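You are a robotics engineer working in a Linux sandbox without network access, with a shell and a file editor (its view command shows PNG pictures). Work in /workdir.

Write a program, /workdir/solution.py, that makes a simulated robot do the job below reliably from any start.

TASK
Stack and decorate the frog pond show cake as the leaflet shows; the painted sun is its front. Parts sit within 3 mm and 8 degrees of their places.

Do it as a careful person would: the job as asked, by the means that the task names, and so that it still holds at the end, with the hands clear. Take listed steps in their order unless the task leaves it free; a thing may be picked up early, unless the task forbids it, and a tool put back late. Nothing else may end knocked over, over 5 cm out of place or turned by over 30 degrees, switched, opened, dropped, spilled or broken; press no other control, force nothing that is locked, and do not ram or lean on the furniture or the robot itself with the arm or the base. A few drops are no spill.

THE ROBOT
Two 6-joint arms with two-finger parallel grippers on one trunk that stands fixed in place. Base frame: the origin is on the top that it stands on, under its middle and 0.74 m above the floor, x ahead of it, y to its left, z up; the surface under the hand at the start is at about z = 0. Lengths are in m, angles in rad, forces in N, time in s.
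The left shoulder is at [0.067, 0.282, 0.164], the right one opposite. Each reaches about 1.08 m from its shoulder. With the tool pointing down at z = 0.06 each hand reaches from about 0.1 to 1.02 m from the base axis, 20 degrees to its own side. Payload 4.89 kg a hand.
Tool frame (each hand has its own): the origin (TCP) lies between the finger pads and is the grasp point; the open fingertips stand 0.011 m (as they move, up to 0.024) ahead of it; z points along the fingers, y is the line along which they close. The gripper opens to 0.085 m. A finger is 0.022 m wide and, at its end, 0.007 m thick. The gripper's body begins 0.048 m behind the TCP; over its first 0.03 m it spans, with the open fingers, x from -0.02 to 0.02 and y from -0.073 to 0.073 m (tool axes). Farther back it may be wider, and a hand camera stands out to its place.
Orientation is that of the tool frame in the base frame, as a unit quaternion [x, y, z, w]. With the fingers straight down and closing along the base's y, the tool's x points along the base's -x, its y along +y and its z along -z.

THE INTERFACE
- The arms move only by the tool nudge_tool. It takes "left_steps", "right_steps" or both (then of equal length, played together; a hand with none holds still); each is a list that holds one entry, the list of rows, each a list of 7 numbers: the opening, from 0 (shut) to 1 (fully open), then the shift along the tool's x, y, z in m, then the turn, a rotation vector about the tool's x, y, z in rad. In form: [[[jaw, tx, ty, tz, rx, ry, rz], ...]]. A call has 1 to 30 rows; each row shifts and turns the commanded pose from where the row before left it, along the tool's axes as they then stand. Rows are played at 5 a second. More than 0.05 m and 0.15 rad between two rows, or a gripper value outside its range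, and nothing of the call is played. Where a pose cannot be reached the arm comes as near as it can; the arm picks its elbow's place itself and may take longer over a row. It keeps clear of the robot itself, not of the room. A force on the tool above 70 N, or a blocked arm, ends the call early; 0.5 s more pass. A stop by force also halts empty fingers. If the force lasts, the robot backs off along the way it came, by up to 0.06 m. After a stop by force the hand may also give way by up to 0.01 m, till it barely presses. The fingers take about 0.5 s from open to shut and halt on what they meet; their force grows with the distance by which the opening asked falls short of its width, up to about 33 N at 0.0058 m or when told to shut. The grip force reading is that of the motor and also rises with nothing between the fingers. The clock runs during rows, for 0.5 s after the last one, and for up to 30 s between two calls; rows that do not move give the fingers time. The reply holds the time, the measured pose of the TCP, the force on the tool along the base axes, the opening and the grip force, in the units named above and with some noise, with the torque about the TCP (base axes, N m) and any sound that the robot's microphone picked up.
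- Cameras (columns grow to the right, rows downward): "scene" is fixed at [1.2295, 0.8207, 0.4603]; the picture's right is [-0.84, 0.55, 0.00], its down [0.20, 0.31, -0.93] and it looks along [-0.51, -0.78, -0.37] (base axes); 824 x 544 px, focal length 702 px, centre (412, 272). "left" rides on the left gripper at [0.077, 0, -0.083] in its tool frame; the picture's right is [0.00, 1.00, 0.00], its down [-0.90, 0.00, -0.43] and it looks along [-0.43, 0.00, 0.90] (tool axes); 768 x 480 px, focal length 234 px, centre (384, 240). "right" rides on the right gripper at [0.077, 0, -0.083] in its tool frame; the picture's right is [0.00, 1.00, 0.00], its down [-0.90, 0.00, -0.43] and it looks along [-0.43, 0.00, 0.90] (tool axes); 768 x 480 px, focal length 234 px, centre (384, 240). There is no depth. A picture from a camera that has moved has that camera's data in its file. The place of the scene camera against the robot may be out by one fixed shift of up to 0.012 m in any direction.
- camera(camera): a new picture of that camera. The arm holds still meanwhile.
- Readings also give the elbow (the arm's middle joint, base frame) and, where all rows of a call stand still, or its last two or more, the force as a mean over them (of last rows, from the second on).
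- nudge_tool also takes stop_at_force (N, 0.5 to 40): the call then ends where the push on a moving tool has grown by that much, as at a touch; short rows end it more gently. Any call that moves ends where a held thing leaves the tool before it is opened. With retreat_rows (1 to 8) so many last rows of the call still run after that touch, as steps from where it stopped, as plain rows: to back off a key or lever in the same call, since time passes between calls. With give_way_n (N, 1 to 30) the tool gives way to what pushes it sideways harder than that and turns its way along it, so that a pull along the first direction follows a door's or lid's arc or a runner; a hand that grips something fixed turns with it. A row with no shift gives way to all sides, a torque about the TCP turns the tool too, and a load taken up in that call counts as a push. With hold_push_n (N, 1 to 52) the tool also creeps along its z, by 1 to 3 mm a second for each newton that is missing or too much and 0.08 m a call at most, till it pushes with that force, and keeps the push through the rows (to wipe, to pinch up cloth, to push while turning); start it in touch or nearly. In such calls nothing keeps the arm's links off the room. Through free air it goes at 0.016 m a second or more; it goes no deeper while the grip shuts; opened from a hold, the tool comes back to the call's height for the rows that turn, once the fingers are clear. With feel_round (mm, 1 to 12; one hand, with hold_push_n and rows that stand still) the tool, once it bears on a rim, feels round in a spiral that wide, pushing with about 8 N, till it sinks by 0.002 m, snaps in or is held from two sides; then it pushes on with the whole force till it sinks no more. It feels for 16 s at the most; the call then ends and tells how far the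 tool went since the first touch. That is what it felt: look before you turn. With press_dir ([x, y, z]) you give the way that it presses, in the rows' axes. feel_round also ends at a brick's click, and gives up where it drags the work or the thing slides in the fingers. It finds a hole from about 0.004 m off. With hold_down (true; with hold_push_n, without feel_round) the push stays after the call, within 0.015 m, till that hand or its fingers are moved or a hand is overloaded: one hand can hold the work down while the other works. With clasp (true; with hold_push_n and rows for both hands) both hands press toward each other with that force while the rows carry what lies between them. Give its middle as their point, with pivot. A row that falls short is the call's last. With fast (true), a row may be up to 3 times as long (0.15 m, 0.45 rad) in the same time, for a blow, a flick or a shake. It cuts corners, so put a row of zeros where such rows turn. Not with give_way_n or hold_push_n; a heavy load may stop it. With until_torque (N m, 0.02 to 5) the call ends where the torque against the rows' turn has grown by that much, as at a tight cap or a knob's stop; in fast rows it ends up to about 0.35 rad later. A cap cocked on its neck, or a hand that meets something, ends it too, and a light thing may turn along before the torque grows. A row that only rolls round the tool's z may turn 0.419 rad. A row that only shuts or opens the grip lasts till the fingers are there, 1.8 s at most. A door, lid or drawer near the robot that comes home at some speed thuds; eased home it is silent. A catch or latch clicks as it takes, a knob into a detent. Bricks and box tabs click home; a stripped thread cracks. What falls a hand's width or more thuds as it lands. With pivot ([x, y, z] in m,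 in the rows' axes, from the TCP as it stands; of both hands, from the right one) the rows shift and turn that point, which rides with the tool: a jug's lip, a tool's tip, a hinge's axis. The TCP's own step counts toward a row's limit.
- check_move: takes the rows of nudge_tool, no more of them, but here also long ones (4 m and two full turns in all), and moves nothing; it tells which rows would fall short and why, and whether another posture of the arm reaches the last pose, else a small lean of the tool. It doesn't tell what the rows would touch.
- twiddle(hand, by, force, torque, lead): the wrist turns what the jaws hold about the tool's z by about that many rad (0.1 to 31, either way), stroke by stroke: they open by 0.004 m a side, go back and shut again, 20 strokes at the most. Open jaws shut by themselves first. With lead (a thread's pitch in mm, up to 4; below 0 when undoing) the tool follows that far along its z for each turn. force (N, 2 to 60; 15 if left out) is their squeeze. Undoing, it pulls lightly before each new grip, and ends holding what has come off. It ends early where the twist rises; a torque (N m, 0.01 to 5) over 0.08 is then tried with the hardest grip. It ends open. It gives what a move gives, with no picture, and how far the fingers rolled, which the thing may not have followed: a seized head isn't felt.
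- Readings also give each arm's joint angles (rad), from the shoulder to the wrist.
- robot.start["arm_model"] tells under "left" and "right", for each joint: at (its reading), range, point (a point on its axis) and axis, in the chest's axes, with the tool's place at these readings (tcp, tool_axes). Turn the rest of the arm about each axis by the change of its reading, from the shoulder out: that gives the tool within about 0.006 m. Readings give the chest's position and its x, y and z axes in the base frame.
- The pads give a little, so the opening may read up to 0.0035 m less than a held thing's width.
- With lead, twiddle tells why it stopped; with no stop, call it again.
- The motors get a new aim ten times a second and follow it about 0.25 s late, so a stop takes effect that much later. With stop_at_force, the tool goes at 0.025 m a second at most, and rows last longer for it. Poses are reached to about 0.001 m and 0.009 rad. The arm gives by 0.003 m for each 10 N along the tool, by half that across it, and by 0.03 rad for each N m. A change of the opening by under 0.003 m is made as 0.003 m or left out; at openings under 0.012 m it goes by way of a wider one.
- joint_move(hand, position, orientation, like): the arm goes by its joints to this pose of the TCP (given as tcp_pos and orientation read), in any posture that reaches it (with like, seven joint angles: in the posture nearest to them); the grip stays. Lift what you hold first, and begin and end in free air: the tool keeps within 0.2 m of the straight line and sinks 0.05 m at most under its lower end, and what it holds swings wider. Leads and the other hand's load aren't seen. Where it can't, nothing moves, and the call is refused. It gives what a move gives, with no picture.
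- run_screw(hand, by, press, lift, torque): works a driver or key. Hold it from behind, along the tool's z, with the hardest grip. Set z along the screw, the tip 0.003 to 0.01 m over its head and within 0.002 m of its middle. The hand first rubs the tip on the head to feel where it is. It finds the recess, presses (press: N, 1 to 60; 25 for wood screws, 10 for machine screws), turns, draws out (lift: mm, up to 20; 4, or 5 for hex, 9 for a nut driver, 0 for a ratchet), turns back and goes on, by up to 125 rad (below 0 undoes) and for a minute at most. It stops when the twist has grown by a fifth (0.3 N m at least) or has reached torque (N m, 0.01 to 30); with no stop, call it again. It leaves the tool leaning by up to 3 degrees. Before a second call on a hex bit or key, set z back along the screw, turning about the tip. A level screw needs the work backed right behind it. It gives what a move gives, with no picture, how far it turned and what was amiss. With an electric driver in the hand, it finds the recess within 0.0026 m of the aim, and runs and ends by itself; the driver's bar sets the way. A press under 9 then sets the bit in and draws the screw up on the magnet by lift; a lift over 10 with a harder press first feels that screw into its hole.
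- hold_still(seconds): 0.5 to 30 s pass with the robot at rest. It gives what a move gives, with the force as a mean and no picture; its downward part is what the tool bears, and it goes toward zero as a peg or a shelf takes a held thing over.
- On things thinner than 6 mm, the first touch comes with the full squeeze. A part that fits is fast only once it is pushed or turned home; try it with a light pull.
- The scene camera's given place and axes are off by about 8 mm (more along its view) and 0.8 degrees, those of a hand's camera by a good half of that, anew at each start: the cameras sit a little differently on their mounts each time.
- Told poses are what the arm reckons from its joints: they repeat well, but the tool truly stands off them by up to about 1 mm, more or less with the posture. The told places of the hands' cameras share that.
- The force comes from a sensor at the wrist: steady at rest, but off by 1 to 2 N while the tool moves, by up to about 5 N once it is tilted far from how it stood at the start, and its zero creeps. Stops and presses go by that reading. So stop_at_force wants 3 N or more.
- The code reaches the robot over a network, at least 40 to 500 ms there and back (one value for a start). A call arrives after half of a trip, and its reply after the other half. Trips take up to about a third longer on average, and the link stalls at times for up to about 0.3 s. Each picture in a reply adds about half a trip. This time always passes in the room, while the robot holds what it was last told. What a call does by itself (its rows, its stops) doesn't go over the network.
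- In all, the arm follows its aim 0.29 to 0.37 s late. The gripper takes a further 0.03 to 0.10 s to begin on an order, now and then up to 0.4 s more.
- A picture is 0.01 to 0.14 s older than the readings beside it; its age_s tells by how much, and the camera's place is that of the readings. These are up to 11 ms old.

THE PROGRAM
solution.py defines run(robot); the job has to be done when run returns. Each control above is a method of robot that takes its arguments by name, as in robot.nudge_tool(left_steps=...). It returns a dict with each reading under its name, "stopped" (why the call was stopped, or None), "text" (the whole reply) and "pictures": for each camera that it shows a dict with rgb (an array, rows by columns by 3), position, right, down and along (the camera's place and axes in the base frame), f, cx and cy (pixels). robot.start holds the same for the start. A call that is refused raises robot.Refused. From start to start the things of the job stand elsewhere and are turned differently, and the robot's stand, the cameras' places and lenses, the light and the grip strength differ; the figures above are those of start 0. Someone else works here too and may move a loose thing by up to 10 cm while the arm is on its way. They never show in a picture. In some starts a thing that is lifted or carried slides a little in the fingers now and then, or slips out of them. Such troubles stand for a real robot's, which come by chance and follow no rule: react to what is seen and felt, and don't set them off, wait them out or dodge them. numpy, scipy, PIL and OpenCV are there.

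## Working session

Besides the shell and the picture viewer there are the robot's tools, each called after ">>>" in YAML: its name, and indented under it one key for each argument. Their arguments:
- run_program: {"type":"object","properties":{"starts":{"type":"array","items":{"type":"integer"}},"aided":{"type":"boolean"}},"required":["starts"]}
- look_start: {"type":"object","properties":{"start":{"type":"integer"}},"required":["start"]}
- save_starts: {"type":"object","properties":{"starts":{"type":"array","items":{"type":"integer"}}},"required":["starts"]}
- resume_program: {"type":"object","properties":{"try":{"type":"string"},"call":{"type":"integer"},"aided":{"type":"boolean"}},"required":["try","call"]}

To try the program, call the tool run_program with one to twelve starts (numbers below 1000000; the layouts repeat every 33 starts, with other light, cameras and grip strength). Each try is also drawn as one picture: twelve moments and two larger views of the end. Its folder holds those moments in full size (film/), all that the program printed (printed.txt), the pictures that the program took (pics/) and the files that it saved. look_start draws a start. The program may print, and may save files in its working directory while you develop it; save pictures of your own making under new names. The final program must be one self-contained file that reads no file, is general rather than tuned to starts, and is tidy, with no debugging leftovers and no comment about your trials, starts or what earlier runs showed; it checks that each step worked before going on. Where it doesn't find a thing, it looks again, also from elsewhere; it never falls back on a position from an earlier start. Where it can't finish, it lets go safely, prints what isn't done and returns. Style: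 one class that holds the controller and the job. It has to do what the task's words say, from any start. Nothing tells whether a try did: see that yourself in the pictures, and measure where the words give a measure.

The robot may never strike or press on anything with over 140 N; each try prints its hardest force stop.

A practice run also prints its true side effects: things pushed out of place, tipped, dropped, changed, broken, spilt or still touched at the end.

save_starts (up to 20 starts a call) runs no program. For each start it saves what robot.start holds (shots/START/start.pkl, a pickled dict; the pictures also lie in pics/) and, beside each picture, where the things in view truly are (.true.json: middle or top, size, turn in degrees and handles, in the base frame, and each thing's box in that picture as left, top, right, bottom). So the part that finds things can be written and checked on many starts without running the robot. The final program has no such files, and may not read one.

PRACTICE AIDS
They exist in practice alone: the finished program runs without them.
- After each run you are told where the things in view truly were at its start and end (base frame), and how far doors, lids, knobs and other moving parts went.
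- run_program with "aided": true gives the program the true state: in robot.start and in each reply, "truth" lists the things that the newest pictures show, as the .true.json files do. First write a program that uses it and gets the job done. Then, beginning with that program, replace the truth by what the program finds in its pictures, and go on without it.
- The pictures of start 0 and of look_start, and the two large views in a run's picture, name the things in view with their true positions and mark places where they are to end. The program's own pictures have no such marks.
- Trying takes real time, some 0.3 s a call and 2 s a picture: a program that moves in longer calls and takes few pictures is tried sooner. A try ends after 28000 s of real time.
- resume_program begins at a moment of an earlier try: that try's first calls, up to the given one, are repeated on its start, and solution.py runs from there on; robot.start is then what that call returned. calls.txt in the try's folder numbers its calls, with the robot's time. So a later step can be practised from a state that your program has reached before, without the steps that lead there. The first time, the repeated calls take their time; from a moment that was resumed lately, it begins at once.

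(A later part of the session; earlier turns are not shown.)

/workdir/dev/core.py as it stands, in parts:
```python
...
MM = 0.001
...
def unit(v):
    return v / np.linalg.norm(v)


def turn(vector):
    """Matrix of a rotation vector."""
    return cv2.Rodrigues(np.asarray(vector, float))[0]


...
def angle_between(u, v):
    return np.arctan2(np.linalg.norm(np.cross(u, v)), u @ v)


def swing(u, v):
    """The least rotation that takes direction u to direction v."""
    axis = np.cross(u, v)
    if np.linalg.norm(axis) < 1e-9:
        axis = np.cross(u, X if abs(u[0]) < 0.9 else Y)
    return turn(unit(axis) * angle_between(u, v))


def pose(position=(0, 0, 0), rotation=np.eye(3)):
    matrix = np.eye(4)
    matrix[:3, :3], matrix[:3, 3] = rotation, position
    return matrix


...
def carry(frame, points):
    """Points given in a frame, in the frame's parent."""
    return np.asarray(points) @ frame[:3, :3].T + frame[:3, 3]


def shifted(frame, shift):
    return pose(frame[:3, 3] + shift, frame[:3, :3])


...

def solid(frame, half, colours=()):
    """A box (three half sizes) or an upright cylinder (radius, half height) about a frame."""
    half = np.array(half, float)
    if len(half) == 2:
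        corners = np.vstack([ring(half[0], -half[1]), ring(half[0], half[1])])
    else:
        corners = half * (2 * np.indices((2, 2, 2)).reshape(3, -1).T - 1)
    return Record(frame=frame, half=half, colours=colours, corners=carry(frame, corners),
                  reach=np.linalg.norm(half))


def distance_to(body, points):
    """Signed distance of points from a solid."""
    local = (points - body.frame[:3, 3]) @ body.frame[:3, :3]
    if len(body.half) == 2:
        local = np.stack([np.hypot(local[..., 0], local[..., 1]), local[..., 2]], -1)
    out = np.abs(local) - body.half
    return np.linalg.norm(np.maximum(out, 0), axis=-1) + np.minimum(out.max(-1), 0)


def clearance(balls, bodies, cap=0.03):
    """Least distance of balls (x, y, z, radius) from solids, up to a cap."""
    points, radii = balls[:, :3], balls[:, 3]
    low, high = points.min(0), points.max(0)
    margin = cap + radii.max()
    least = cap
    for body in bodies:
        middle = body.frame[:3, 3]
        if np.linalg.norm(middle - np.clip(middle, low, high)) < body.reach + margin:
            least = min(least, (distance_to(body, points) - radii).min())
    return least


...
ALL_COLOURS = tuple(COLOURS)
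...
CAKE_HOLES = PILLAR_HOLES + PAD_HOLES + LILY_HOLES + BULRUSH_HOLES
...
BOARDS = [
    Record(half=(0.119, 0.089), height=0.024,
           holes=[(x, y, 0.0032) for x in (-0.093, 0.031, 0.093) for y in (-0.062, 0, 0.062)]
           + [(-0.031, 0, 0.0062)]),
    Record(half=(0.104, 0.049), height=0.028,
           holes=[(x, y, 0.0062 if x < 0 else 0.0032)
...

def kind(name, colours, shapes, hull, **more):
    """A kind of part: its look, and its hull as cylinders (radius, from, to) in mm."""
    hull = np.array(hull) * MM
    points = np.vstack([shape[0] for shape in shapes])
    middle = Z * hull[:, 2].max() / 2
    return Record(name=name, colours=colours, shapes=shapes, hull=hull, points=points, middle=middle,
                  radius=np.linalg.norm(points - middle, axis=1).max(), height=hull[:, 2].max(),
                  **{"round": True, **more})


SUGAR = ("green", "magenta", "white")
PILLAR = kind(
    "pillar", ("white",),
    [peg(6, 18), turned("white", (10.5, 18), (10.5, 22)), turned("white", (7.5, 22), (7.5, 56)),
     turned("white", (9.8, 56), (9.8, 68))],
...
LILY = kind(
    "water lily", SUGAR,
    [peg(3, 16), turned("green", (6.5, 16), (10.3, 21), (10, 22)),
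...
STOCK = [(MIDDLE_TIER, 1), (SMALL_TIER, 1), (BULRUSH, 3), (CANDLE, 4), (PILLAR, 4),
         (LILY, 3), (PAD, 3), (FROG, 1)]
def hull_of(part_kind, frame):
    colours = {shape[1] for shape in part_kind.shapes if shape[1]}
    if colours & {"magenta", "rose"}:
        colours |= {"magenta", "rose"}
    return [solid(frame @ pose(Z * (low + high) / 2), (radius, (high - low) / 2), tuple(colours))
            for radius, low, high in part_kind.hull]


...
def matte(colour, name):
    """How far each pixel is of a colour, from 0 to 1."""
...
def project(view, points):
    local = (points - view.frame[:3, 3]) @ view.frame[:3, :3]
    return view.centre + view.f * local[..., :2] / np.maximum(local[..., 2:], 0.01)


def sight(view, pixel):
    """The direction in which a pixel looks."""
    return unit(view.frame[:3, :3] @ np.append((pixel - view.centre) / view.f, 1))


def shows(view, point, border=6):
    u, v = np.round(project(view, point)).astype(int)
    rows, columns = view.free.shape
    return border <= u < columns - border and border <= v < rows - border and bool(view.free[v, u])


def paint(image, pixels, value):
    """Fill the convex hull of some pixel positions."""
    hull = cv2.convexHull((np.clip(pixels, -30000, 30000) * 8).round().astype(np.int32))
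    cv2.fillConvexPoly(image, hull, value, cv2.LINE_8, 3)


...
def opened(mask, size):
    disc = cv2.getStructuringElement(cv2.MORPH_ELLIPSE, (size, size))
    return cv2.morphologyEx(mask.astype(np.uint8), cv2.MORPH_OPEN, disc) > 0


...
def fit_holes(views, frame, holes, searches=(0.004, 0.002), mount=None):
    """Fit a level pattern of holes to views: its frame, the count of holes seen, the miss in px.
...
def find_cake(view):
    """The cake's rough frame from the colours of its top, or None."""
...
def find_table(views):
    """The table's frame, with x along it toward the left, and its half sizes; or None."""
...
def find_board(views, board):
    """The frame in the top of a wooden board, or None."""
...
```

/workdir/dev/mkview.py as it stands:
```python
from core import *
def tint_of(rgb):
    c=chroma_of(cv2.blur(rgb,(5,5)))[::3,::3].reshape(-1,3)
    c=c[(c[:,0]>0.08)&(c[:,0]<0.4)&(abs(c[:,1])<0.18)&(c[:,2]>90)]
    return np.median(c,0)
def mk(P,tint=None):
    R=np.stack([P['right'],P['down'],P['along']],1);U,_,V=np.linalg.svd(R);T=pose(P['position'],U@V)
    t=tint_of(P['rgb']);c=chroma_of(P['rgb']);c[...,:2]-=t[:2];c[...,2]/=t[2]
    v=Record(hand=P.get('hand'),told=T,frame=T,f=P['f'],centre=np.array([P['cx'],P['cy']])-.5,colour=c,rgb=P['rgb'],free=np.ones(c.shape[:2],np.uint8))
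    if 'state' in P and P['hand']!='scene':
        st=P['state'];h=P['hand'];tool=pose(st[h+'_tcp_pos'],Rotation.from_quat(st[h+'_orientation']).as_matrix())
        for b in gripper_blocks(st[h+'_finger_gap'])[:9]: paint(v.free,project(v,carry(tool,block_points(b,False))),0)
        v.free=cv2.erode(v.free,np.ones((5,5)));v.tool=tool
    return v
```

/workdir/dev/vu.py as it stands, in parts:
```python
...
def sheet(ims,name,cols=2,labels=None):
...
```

View /workdir/v/a.png

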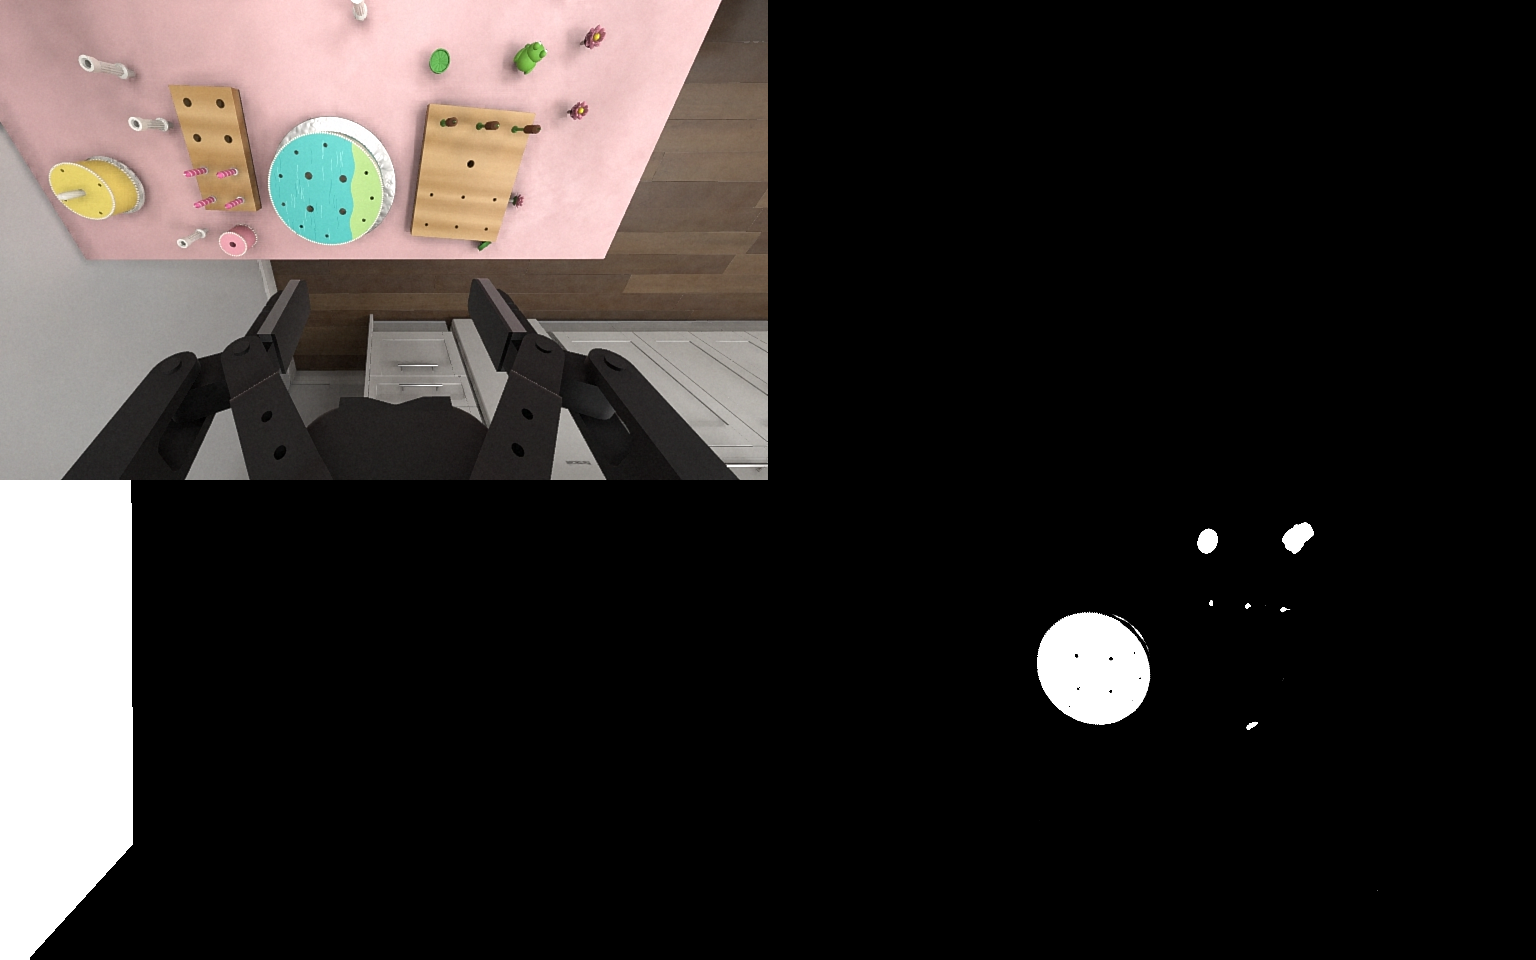

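```bash
cd /workdir/dev; python - <<'E'
s=open('src/10_geom.py').read()
old=s[s.index('def solid('):s.index('def distance_to(')]
new='''def solid(frame, half, colours=()):
    """A box (three half sizes) or an upright cylinder (radius, half height) about a frame."""
    return Record(frame=frame, half=np.array(half, float), colours=colours, reach=np.linalg.norm(half))


'''
s=s.replace(old,new)
s=s.replace('''def clearance(balls''','''def entry(body, origin, rays, margin):
    """How far along rays they enter a solid that is grown by a margin; infinite where they miss."""
    start = (origin - body.frame[:3, 3]) @ body.frame[:3, :3]
    local = rays @ body.frame[:3, :3] + 1e-12
    half = body.half + margin
    flat = slice(2, 3) if len(half) == 2 else slice(0, 3)
    middle, depth = -start[flat] / local[:, flat], half[flat.start - 3:] / np.abs(local[:, flat])
    near, far = (middle - depth).max(1), (middle + depth).min(1)
    if len(half) == 2:
        square = (local[:, :2] ** 2).sum(1)
        middle = -local[:, :2] @ start[:2] / square
        depth = np.sqrt(np.maximum(middle ** 2 - (start[:2] @ start[:2] - half[0] ** 2) / square, 0))
        near, far = np.maximum(near, middle - depth), np.minimum(far, middle + depth)
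    return np.where((0 < near) & (near < far), near, np.inf)


def clearance(balls''')
open('src/10_geom.py','w').write(s)
E
cat > src/50_parts.py <<'E'
# ---------------------------------------------------------------- finding parts

WINDOW, FINE = 64, 3


def lens(view):
    return np.array([[view.f, 0, view.centre[0]], [0, view.f, view.centre[1]], [0, 0, 1]])


def telling(view, shape, step, colours, bodies, middle=None):
    """Per colour, the pixels (every `step`th) where known solids neither show it nor hide `middle`."""
    origin = view.frame[:3, 3]
    rows, columns = np.mgrid[step // 2:shape[0]:step, step // 2:shape[1]:step]
    rays = np.column_stack([columns.ravel(), rows.ravel(), np.ones(rows.size)])
    rays = rays @ (view.frame[:3, :3] @ np.linalg.inv(lens(view))).T
    rays /= np.linalg.norm(rays, axis=1, keepdims=True)
    depth = np.full(len(rays), np.inf)
    tells = np.tile([colour in ("green", "magenta") for colour in colours], (len(rays), 1))
    for body in bodies:
        way = body.frame[:3, 3] - origin
        near = np.flatnonzero(way @ way - (rays @ way) ** 2 < (body.reach + 0.004) ** 2)
        if not len(near):
            continue
        distance = entry(body, origin, rays[near], 2 * MM)
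        first = distance < depth[near]
        hides = middle is not None and np.diff(
            distance_to(body, np.array([middle, middle + MM * unit(origin - middle)])))[0] < 0
        depth[near[first]] = distance[first]
        tells[near[first]] = [not hides and colour not in body.colours for colour in colours]
    return tells.reshape(*rows.shape, len(colours))


def shrunk(image):
    return cv2.resize(image, (WINDOW, WINDOW), interpolation=cv2.INTER_AREA).reshape(WINDOW, WINDOW, -1)


def window_on(view, middle, radius, colours, bodies):
    """A close-up from a view round a point: its camera, its colour mattes and where they count."""
    size, way = WINDOW * FINE, middle - view.frame[:3, 3]
    window = Record(frame=pose(view.frame[:3, 3], swing(view.frame[:3, 2], way) @ view.frame[:3, :3]),
                    f=size / 2 * np.linalg.norm(way) / radius, centre=np.full(2, (size - 1) / 2),
                    colours=colours)
    warp = lens(view) @ view.frame[:3, :3].T @ window.frame[:3, :3] @ np.linalg.inv(lens(window))
    colour, free = (cv2.warpPerspective(image, warp, (size, size), flags=cv2.INTER_LINEAR | cv2.WARP_INVERSE_MAP)
                    for image in (view.colour, view.free))
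    window.seen = shrunk(np.dstack([matte(colour, name) for name in colours]))
    window.counts = (telling(window, (size, size), FINE, colours, bodies, middle) & (shrunk(free) > 0)
                     ).astype(np.float32)
    return window


def windows_on(views, middle, radius, colours, bodies, most=4):
    """Close-ups round a point from the nearest views that show it."""
    views = [view for view in views if shows(view, middle, reach=radius / 3)]
    views.sort(key=lambda view: np.linalg.norm(view.frame[:3, 3] - middle))
    return [window_on(view, middle, radius + 8 * MM, colours, bodies) for view in views[:most]]


def drawn(window, part_kind, frame, floor):
    """The mattes that a part would show in a window; what lies below `floor` is hidden."""
    image = np.zeros((WINDOW * FINE, WINDOW * FINE, len(window.colours)), np.uint8)
    points = carry(frame, part_kind.points)
    points[:, 2] = np.maximum(points[:, 2], floor)
    pixels = project(window, points)
    distances = np.linalg.norm(carry(frame, part_kind.middles) - window.frame[:3, 3], axis=1)
    for index in np.argsort(-distances):
        _, colour, share = part_kind.shapes[index]
        paint(image, pixels[part_kind.spans[index]], [255 * share * (name == colour) for name in window.colours])
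    return shrunk(image) * np.float32(1 / 255)


def likeness(windows, part_kind, frame, floor=-1.0):
    """How well a part explains the windows (0 to 1), and how many views' worth of it can be judged."""
    common = either = judged = 0.0
    for window in windows:
        model = drawn(window, part_kind, frame, floor)
        near = cv2.dilate(model.max(2), np.ones((9, 9)))[..., None] > 0.3
        common += (np.minimum(model, window.seen) * window.counts).sum()
        either += (np.maximum(model, window.seen * near) * window.counts).sum()
        judged += (model * window.counts).sum() / max(model.sum(), 1)
    return common / max(either, 1), judged


def freedom(shifts=(), turns=()):
    """Ways for a part to move, as rows of shift and turn; each is given as (direction, leeway)."""
    return np.array([np.append(axis * leeway, (0, 0, 0)) for axis, leeway in shifts]
                    + [np.append((0, 0, 0), axis * leeway) for axis, leeway in turns])


def fit_part(windows, part_kind, frame, ways, floor=-1.0, blurs=(3, 3, 2, 2, 1.2, 1.2, 1.2), pivot=None):
    """Move a part's frame in the given ways until its drawing matches the windows."""
    pivot = carry(frame, part_kind.middle) if pivot is None else pivot
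    probes = 0.6 * MM / (np.linalg.norm(ways[:, :3], axis=1)
                         + np.linalg.norm(ways[:, 3:], axis=1) * part_kind.radius / 2)

    def moved(amounts):
        change = amounts @ ways
        return pose(pivot + change[:3], turn(change[3:])) @ pose(-pivot) @ frame

    def misfit(amounts, blur):
        trial = moved(amounts)
        return np.concatenate([
            cv2.GaussianBlur((drawn(window, part_kind, trial, floor) - window.seen) * window.counts,
                             (0, 0), blur).ravel() for window in windows])

    amounts = np.zeros(len(ways))
    for blur in blurs:
        here = misfit(amounts, blur)
        slopes = np.array([(misfit(amounts + step, blur) - misfit(amounts - step, blur)) / (2 * step.sum())
                           for step in np.diag(probes)])
        curvature = slopes @ slopes.T + np.eye(len(ways))
        step = np.linalg.solve(curvature, -slopes @ here - amounts)
        step /= max(1, np.abs(step / probes).max() / (4 * blur))
        amounts = min((amounts + step * size for size in (0.4, 1, 2)),
                      key=lambda trial: (misfit(trial, blur) ** 2).sum() + trial @ trial)
    return moved(amounts)


def any_way(part_kind, frame):
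    axes = frame[:3, :3].T
    return freedom([(axis, 0.02) for axis in np.eye(3)], [(axis, 0.5) for axis in axes[:3 - part_kind.round]])


def attitudes(part_kind):
    """The ways in which a part may have come to rest."""
    spins = [np.eye(3)] if part_kind.round else [turn(Z * spin) for spin in np.arange(8) * np.pi / 4]
    result = list(spins)
    if part_kind.lying:
        result += [turn(Z * yaw) @ turn(Y * np.radians(part_kind.lying)) @ spin
                   for yaw in np.arange(8) * np.pi / 4 for spin in spins]
        result += [turn(Y * np.pi)] * part_kind.round
    return result


def recognise(views, point, kinds, bodies, floor):
    """The kind and frame of the part that best explains the views round a point, and how well."""
    colours = tuple(dict.fromkeys(colour for part_kind in kinds for colour in part_kind.colours))
    windows = windows_on(views, point, max(part_kind.radius for part_kind in kinds) * 1.2, colours, bodies, 3)
    if not windows:
        return None
    results = []
    for part_kind in kinds:
        guesses = [pose(point - part_kind.seen_at * rotation[:, 2], rotation) for rotation in attitudes(part_kind)]
        rest = sorted(guesses[1:], key=lambda guess: -likeness(windows, part_kind, guess, floor)[0])
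        for guess in guesses[:1] + rest[:3 if part_kind.round else 8]:
            frame = fit_part(windows, part_kind, guess, any_way(part_kind, guess), floor, (3, 3, 2, 1.2))
            results.append(Record(kind=part_kind, frame=frame, score=likeness(windows, part_kind, frame, floor)[0]))
    return max(results, key=lambda result: result.score)


def blobs(views, colour, bodies):
    """Points where a colour shows that known solids do not explain, the surest first."""
    masks = []
    for view in views:
        tells = telling(view, view.free.shape, 3, (colour, "table"), bodies).all(2).astype(np.uint8)
        tells = cv2.erode(cv2.resize(tells, view.free.shape[::-1], interpolation=cv2.INTER_NEAREST), np.ones((3, 3)))
        masks.append(((tells & view.free) > 0, opened(matte(view.colour, colour) > 0.5, 3)))
    heights = np.arange(0.004, 0.13, 0.003)
    found = []
    for view, (tells, shown) in zip(views, masks):
        _, _, stats, centres = cv2.connectedComponentsWithStats((tells & shown).astype(np.uint8))
        for area, centre in zip(stats[1:, 4], centres[1:]):
            ray = sight(view, centre)
            distances = (heights - view.frame[2, 3]) / min(ray[2], -0.2)
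            size = area * (distances[5] / view.f) ** 2 * (ray @ view.frame[:3, 2]) ** 3
            if ray[2] > -0.35 or size < 50 * MM ** 2:
                continue
            points = view.frame[:3, 3] + np.outer(distances, ray)
            votes = -0.6 * heights - 2.0 * np.abs(heights - 0.025)
            for other, (other_tells, other_shown) in zip(views, masks):
                if other is not view:
                    pixels = project(other, points)[:, ::-1].T
                    counts, agrees = (ndimage.map_coordinates(mask.view(np.uint8), pixels, order=0)
                                      for mask in (other_tells, other_shown))
                    votes = votes + counts * (1.5 * agrees - 0.5)
            votes = ndimage.gaussian_filter1d(votes, 1.5, mode="nearest")
            found.append((votes.max() + size / 0.0005, points[votes.argmax()]))
    return [point for weight, point in sorted(found, key=lambda item: -item[0]) if weight > -0.2]


E
python - <<'E'
s=open('/workdir/dev/src/40_vision.py').read()
old=s[s.index('def shows('):s.index('def paint(')]
new='''def shows(view, point, reach=0.0):
    """Whether a point, or one within reach of it, lies in the picture and clear of the gripper."""
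    points = point + reach * np.array([(0, 0, 0), (1, 0, 0), (-1, 0, 0), (0, 1, 0), (0, -1, 0)]) @ view.frame[:3, :3].T
    return ndimage.map_coordinates(view.free, project(view, points)[:, ::-1].T, order=0).any()


'''
open('/workdir/dev/src/40_vision.py','w').write(s.replace(old,new))
s=open('/workdir/dev/src/30_models.py').read()
old=s[s.index('def kind('):s.index('SUGAR =')]
new='''def kind(name, colours, shapes, hull, **more):
    """A kind of part: its look, and its hull as cylinders (radius, from, to) in mm."""
    hull = np.array(hull) * MM
    points = np.vstack([shape[0] for shape in shapes])
    ends = np.cumsum([0] + [len(shape[0]) for shape in shapes])
    middle = Z * hull[:, 2].max() / 2
    return Record(name=name, colours=colours, shapes=shapes, hull=hull, points=points, middle=middle,
                  spans=[slice(*span) for span in zip(ends, ends[1:])],
                  middles=np.array([shape[0].mean(0) for shape in shapes]),
                  radius=np.linalg.norm(points - middle, axis=1).max(), height=hull[:, 2].max(),
                  **{"round": True, **more})


'''
s=s.replace(old,new).replace('''"water lily", SUGAR''','''"water lily", ("magenta", "green", "white")''')
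open('/workdir/dev/src/30_models.py','w').write(s)
E
cat > mkcore.sh <<'E'
cd /workdir/dev; cat src/[0-5]*.py > core.py
E
sh mkcore.sh
cat > t2.py <<'E'
from mkview import *
import pickle,time,json,sys
from vu import sheet
np.set_printoptions(precision=4,suppress=True)
F=pickle.load(open('fixed.pkl','rb'))
def fixtures(cake,T,half,boards):
    b=[solid(T@pose(-Z*0.02),(half[0]-0.006,half[1]-0.006,0.02)),
       solid(cake@pose(-Z*0.077),(0.121,0.005),('white',)),solid(cake@pose(-Z*0.042),(0.1,0.041),ALL_COLOURS)]
    for B,f in boards: b.append(solid(f@pose(-Z*f[2,3]/2),(*B.half,f[2,3]/2),('brown','yellow')))
    return b
def outline(v,parts):
    im=cv2.resize(v.rgb,None,fx=2,fy=2,interpolation=cv2.INTER_CUBIC)
    for p in parts:
        for sh in p.kind.shapes:
            px=project(v,carry(p.frame,sh[0]))*2+.5
            cv2.polylines(im,[cv2.convexHull((np.clip(px,-3000,3000)*8).astype(np.int32))],True,(0,0,255),1,cv2.LINE_AA,3)
    return im
if __name__=='__main__':
  for s in map(int,sys.argv[1:]):
    L=F[s];t=time.time();V=[mk(P) for P in L]
    k=fit_holes([V[0]],find_cake(V[0]),CAKE_HOLES,(0.008,0.003))[0]
    T,half=find_table([V[0],V[9]]);half[1]+=0.05;T=shifted(T,-0.05*X)
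    boards=[(b,find_board(vs,b)) for b,vs in zip(BOARDS,([V[0],*V[5:9]],[V[9],*V[14:18]]))]
    fx=fixtures(k,T,half,boards);VS=[V[0],*V[5:9],V[9],*V[14:18]]
    truth=json.load(open(f'../shots/{s}/pics/000_scene.true.json'))['things']
    parts=[]
    for colour in('yellow','brown','magenta','rose','green','white'):
        bodies=lambda:fx+[b for p in parts for b in hull_of(p.kind,p.frame)]
        tried=[]
        for pt in blobs(VS,colour,bodies()):
            kinds=[k_ for k_,n in STOCK if k_.colours[0]==colour and sum(p.kind is k_ for p in parts)<n]
            if not kinds: break
            if any(np.linalg.norm(pt-q)<0.012 for q in tried) or min(distance_to(b,pt) for b in bodies()[1:])<0.003: continue
            tried.append(pt);r=recognise(VS,pt,kinds,bodies(),-1)
            if r is None: continue
            m=carry(r.frame,r.kind.middle);tt=min(truth,key=lambda q:np.linalg.norm(q['centre']-m))
            print(s,colour,pt.round(3),r.kind.name,round(r.score,2),r.frame[:3,3].round(3),'tilt',round(np.degrees(angle_between(Z,r.frame[:3,2]))),'|',tt['name'][-6:],((m-tt['centre'])*1e3).round(1),tt['tilt'])
            if r.score>0.45: parts.append(r)
    print(s,len(parts),'t',round(time.time()-t,1))
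    sheet([outline(V[0],parts)[:640],outline(V[9],parts)[:640]],'a',1)
E
python t2.py 1
```

```text
1 yellow [ 0.659 -0.408  0.022] middle tier 0.78 [ 0.657 -0.391 -0.008] tilt 7 | e tier [ 2.3 -1.8 -8.9] 0
1 brown [0.546 0.232 0.055] bulrush 0.44 [ 0.546  0.235 -0.013] tilt 1 | ly pad [87.8  1.7 18.4] 0
1 brown [0.553 0.366 0.079] bulrush 0.45 [0.554 0.377 0.008] tilt 8 | r lily [-130.5  -36.    43.1] 67
1 magenta [ 0.673 -0.183  0.061] candle 0.71 [ 0.673 -0.184  0.014] tilt 0 | candle [ 0.6 -0.2  1.7] 0
1 magenta [ 0.674 -0.131  0.052] candle 0.7 [ 0.676 -0.13   0.014] tilt 1 | candle [ 0.4 -0.1  2.4] 0
1 magenta [ 0.744 -0.159  0.022] water lily 0.31 [ 0.77  -0.163 -0.014] tilt 41 | e tier [ -4.5  -5.1 -24.1] 0
1 magenta [ 0.774 -0.18   0.004] water lily 0.41 [ 0.777 -0.177 -0.032] tilt 25 | e tier [  7.6 -13.5 -39.1] 0
1 magenta [ 0.623 -0.127  0.046] candle 0.67 [ 0.621 -0.128  0.016] tilt 0 | candle [0.2 0.  3.6] 0
1 magenta [0.681 0.414 0.022] water lily 0.59 [0.683 0.393 0.002] tilt 62 | r lily [-0.1  2.2  0.2] 67
1 magenta [ 0.763 -0.168  0.004] water lily 0.4 [ 0.77  -0.174 -0.032] tilt 14 | e tier [  3.8 -11.4 -38.2] 0
1 magenta [ 0.623 -0.183  0.037] candle 0.71 [ 0.62  -0.182  0.013] tilt 1 | candle [0.8 0.2 1.3] 0
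1 magenta [ 0.744 -0.174  0.025] water lily 0.42 [ 0.76  -0.173 -0.021] tilt 11 | e tier [ -6.2 -11.8 -26.5] 0
1 magenta [ 0.751 -0.144  0.019] water lily 0.28 [ 0.768 -0.14  -0.01 ] tilt 42 | e tier [ -4.6  13.8 -20.1] 0
1 magenta [0.526 0.472 0.019] water lily 0.64 [0.526 0.476 0.002] tilt 10 | r lily [95.9 11.9  1.3] 0
1 magenta [0.426 0.462 0.016] water lily 0.66 [0.423 0.464 0.002] tilt 17 | r lily [-2.6  1.3  1. ] 0
1 rose [ 0.762 -0.161  0.043] small tier 0.89 [ 0.763 -0.161  0.001] tilt 1 | e tier [-0.2 -0.4  1.2] 0
1 green [0.779 0.361 0.022] lily pad 0.81 [0.767 0.352 0.001] tilt 57 | ly pad [0.7 1.  0. ] 56
1 green [0.452 0.373 0.022] frog 0.83 [0.454 0.371 0.001] tilt 2 | r lily [ 23.5 -89.6   7. ] 0
1 green [0.457 0.233 0.022] lily pad 0.89 [0.456 0.235 0.003] tilt 6 | ly pad [-0.6  1.4  2.8] 0
1 green [0.554 0.373 0.028] lily pad 0.15 [0.57  0.36  0.016] tilt 79 | r lily [-123.9  -36.7    8.6] 67
1 green [0.548 0.31  0.031] lily pad 0.16 [0.527 0.309 0.022] tilt 85 | ly pad [82.9 77.3  9.1] 0
1 green [0.544 0.246 0.031] lily pad 0.14 [0.522 0.246 0.024] tilt 86 | ly pad [78.  12.9 10.8] 0
1 white [ 0.749 -0.238  0.052] pillar 0.87 [ 0.75  -0.239  0.002] tilt 1 | pillar [-0.   0.7  2.4] 0
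1 white [ 0.467 -0.273  0.046] pillar 0.94 [ 0.468 -0.271  0.001] tilt 1 | pillar [ 0.  -0.2  0.8] 0
1 white [ 0.544 -0.232  0.049] pillar 0.95 [ 0.544 -0.236  0.002] tilt 1 | pillar [0.5 0.1 1.6] 0
1 white [0.402 0.114 0.019] pillar 0.85 [0.399 0.116 0.085] tilt 176 | pillar [ 1.3  1.9 16.7] 0
1 16 t 7.1
```

View /workdir/v/a.png

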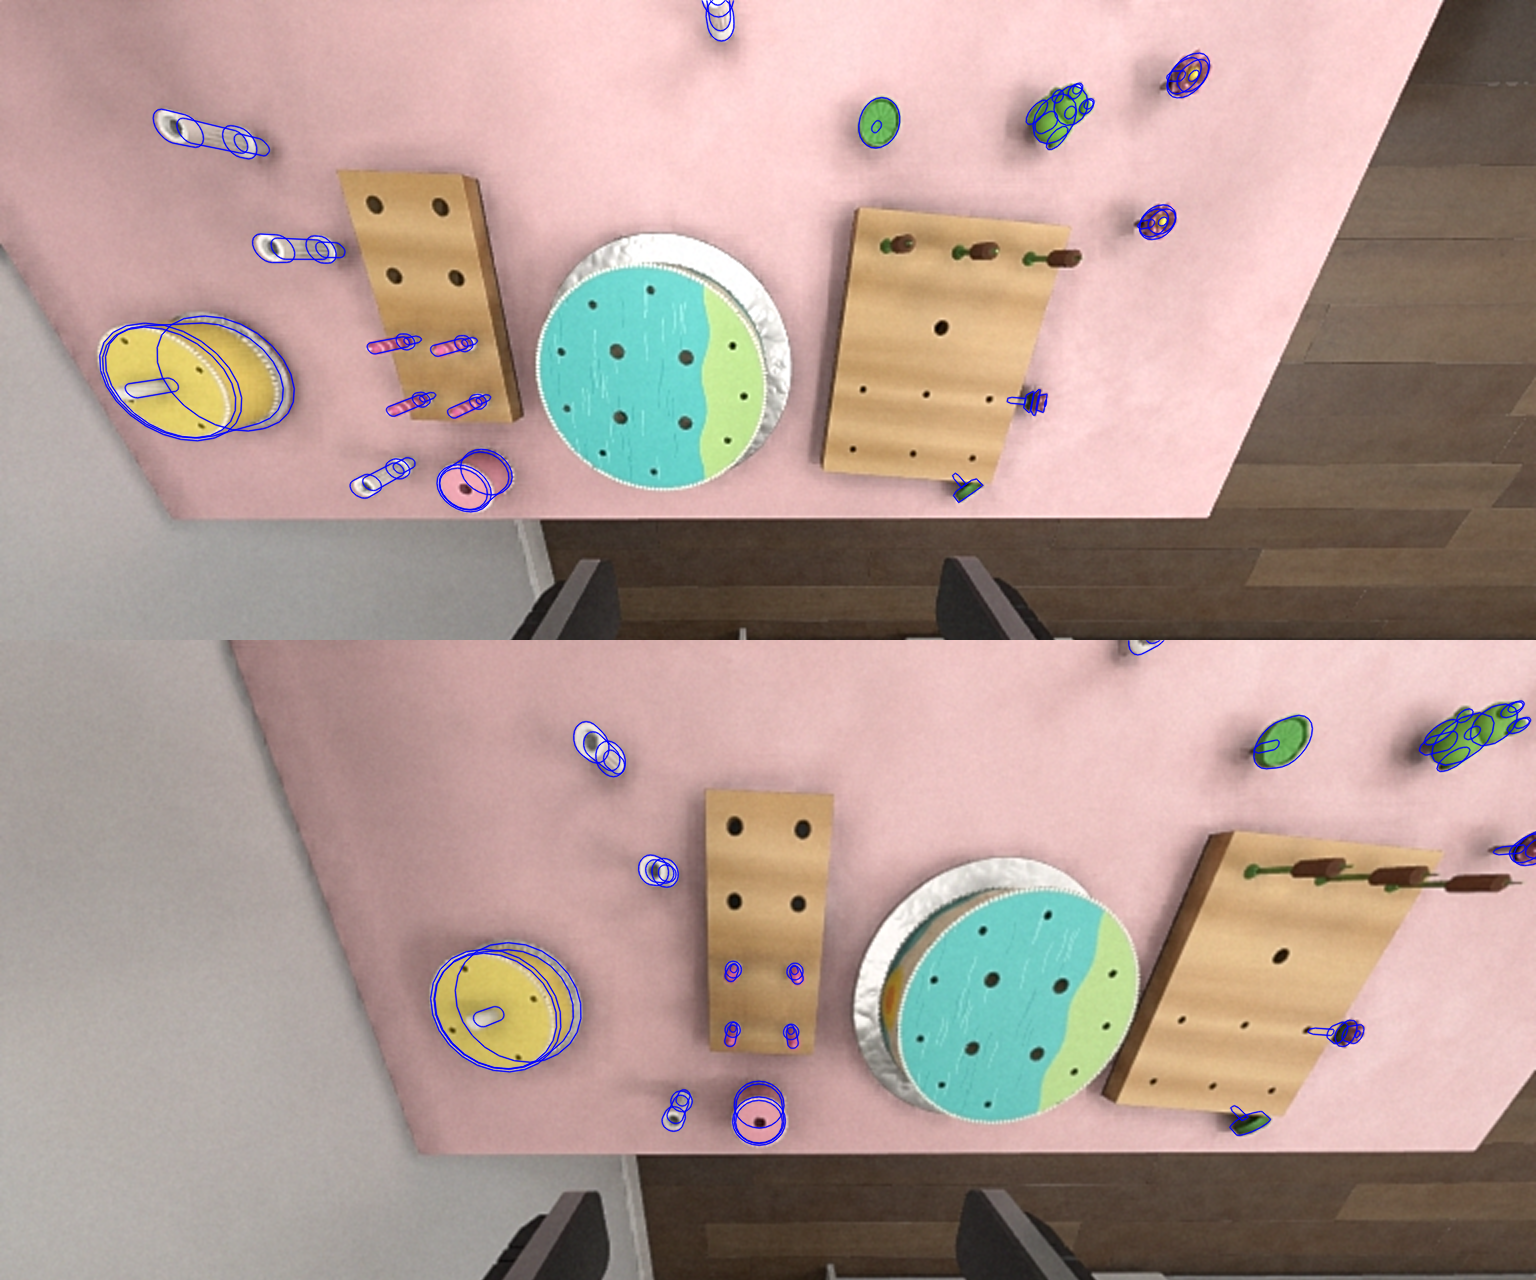

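```bash
cd /workdir; df -h . | tail -1; ls runs; ls runs/004_start0/pics | head -8; cat runs/004_start0/pics/$(ls runs/004_start0/pics | grep json | sed -n 5p); echo; head -c 900 runs/004_start0/calls.txt; python - <<'E'
import pickle
L=pickle.load(open('/workdir/runs/004_start0/log.pkl','rb'))
print(L[3]['state']); print([k for k in L[3]])
E
```

```text
/dev/vda        252G  2.1G   80G   3% /
003_start0
004_start0
005_start1
005_start10
005_start11
005_start13
005_start16
005_start28
005_start3
005_start31
000_left.json
000_left.png
000_right.json
000_right.png
000_scene.json
000_scene.png
005_left.json
005_left.png
{"position": [0.6792, 0.0621, 0.2232], "right": [0.0001, 1.0, -0.0004], "down": [0.9021, 0.0001, 0.4315], "along": [0.4315, -0.0004, -0.9021], "f": 234.1, "cx": 384.0, "cy": 240.0, "age_s": 0.044}
1 3.5 s nudge_tool
2 7.0 s nudge_tool
3 9.9 s nudge_tool
4 10.2 s camera
5 12.1 s nudge_tool
6 12.5 s camera
7 15.6 s nudge_tool
8 15.9 s camera
9 19.0 s nudge_tool
10 19.3 s camera
11 21.6 s nudge_tool
12 21.9 s camera
13 26.0 s nudge_tool
14 26.3 s camera
15 29.4 s nudge_tool
16 29.7 s camera
17 32.8 s nudge_tool
18 33.1 s camera
19 36.2 s nudge_tool
20 36.5 s camera
21 39.7 s nudge_tool
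22 40.0 s camera
23 43.3 s nudge_tool
24 43.6 s camera
25 46.4 s nudge_tool
26 46.7 s camera
27 49.1 s nudge_tool
28 49.4 s camera
29 52.4 s nudge_tool
30 52.6 s camera
31 54.6 s nudge_tool
32 56.5 s nudge_tool
33 56.9 s camera
34 58.5 s nudge_tool
35 58.8 s camera
36 61.0 s nudge_tool
37 61.2 s camera
38 63.1 s nudge_tool
39 63.5 s camera
40 65.8 s nudge_tool
41 69.8 s nudge_tool
42 70.0 s camera
43 72.0 s nudge_tool
44 72.2 s camera
45 74.2 s nudge_tool
46 76.5 s nudge_tool
47 76.8 s camera
48 79.3 s{'stopped': None, 'time': 19.0, 'left_tcp_pos': [0.717, 0.062, 0.15], 'left_orientation': [0.866, -0.5, 0.0, -0.001], 'left_force': [0.4, 0.8, 0.2], 'left_mean force': [0.48, 0.71, 0.34], 'left_moment': [-0.12, 0.05, 0.01], 'left_finger_gap': 0.0852, 'left_gripper_force': 0.1, 'left_joint angles': [0.319, 0.656, 0.0, 1.197, 1.854, 1.573, 2.414], 'left_elbow': [0.3039, 0.3322, 0.5011], 'right_tcp_pos': [0.448, -0.3828, 0.3492], 'right_orientation': [-0.002, 1.0, 0.004, 0.001], 'right_force': [0.4, -0.1, 0.1], 'right_mean force': [0.1, -0.12, 0.23], 'right_moment': [0.02, 0.05, 0.01], 'right_finger_gap': 0.0852, 'right_gripper_force': 0.1, 'right_joint angles': [-0.26, -0.3, 0.0, 1.817, 1.515, 1.562, -0.265], 'right_elbow': [-0.06, -0.3811, 0.57], "left joints allow a turn about the tool's z of": [5.411, -0.524], 'chest position': [-0.0001, -0.0002, 0.1641], 'chest axes': [[1.0, 0.0, 0.0], [0.0, 1.0, 0.0], [0.0, 0.0, 1.0]], 'hardest press of base, trunk or arm so far': '62 N', 'stops so far': 1}
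['position', 'right', 'down', 'along', 'f', 'cx', 'cy', 'age_s', 'rgb', 'tag', 'hand', 'state', 'cmd', 'truth']
```

```bash
cd /workdir/dev; python - <<'E'
import pickle,numpy as np,cv2
from vu import *
L=pickle.load(open('/workdir/runs/004_start0/log.pkl','rb'))
sheet([L[i]['rgb'] for i in (15,16,17,22,23,24)],'a',2,labels=[15,16,17,22,23,24])
E
```

```text
(no output)
```

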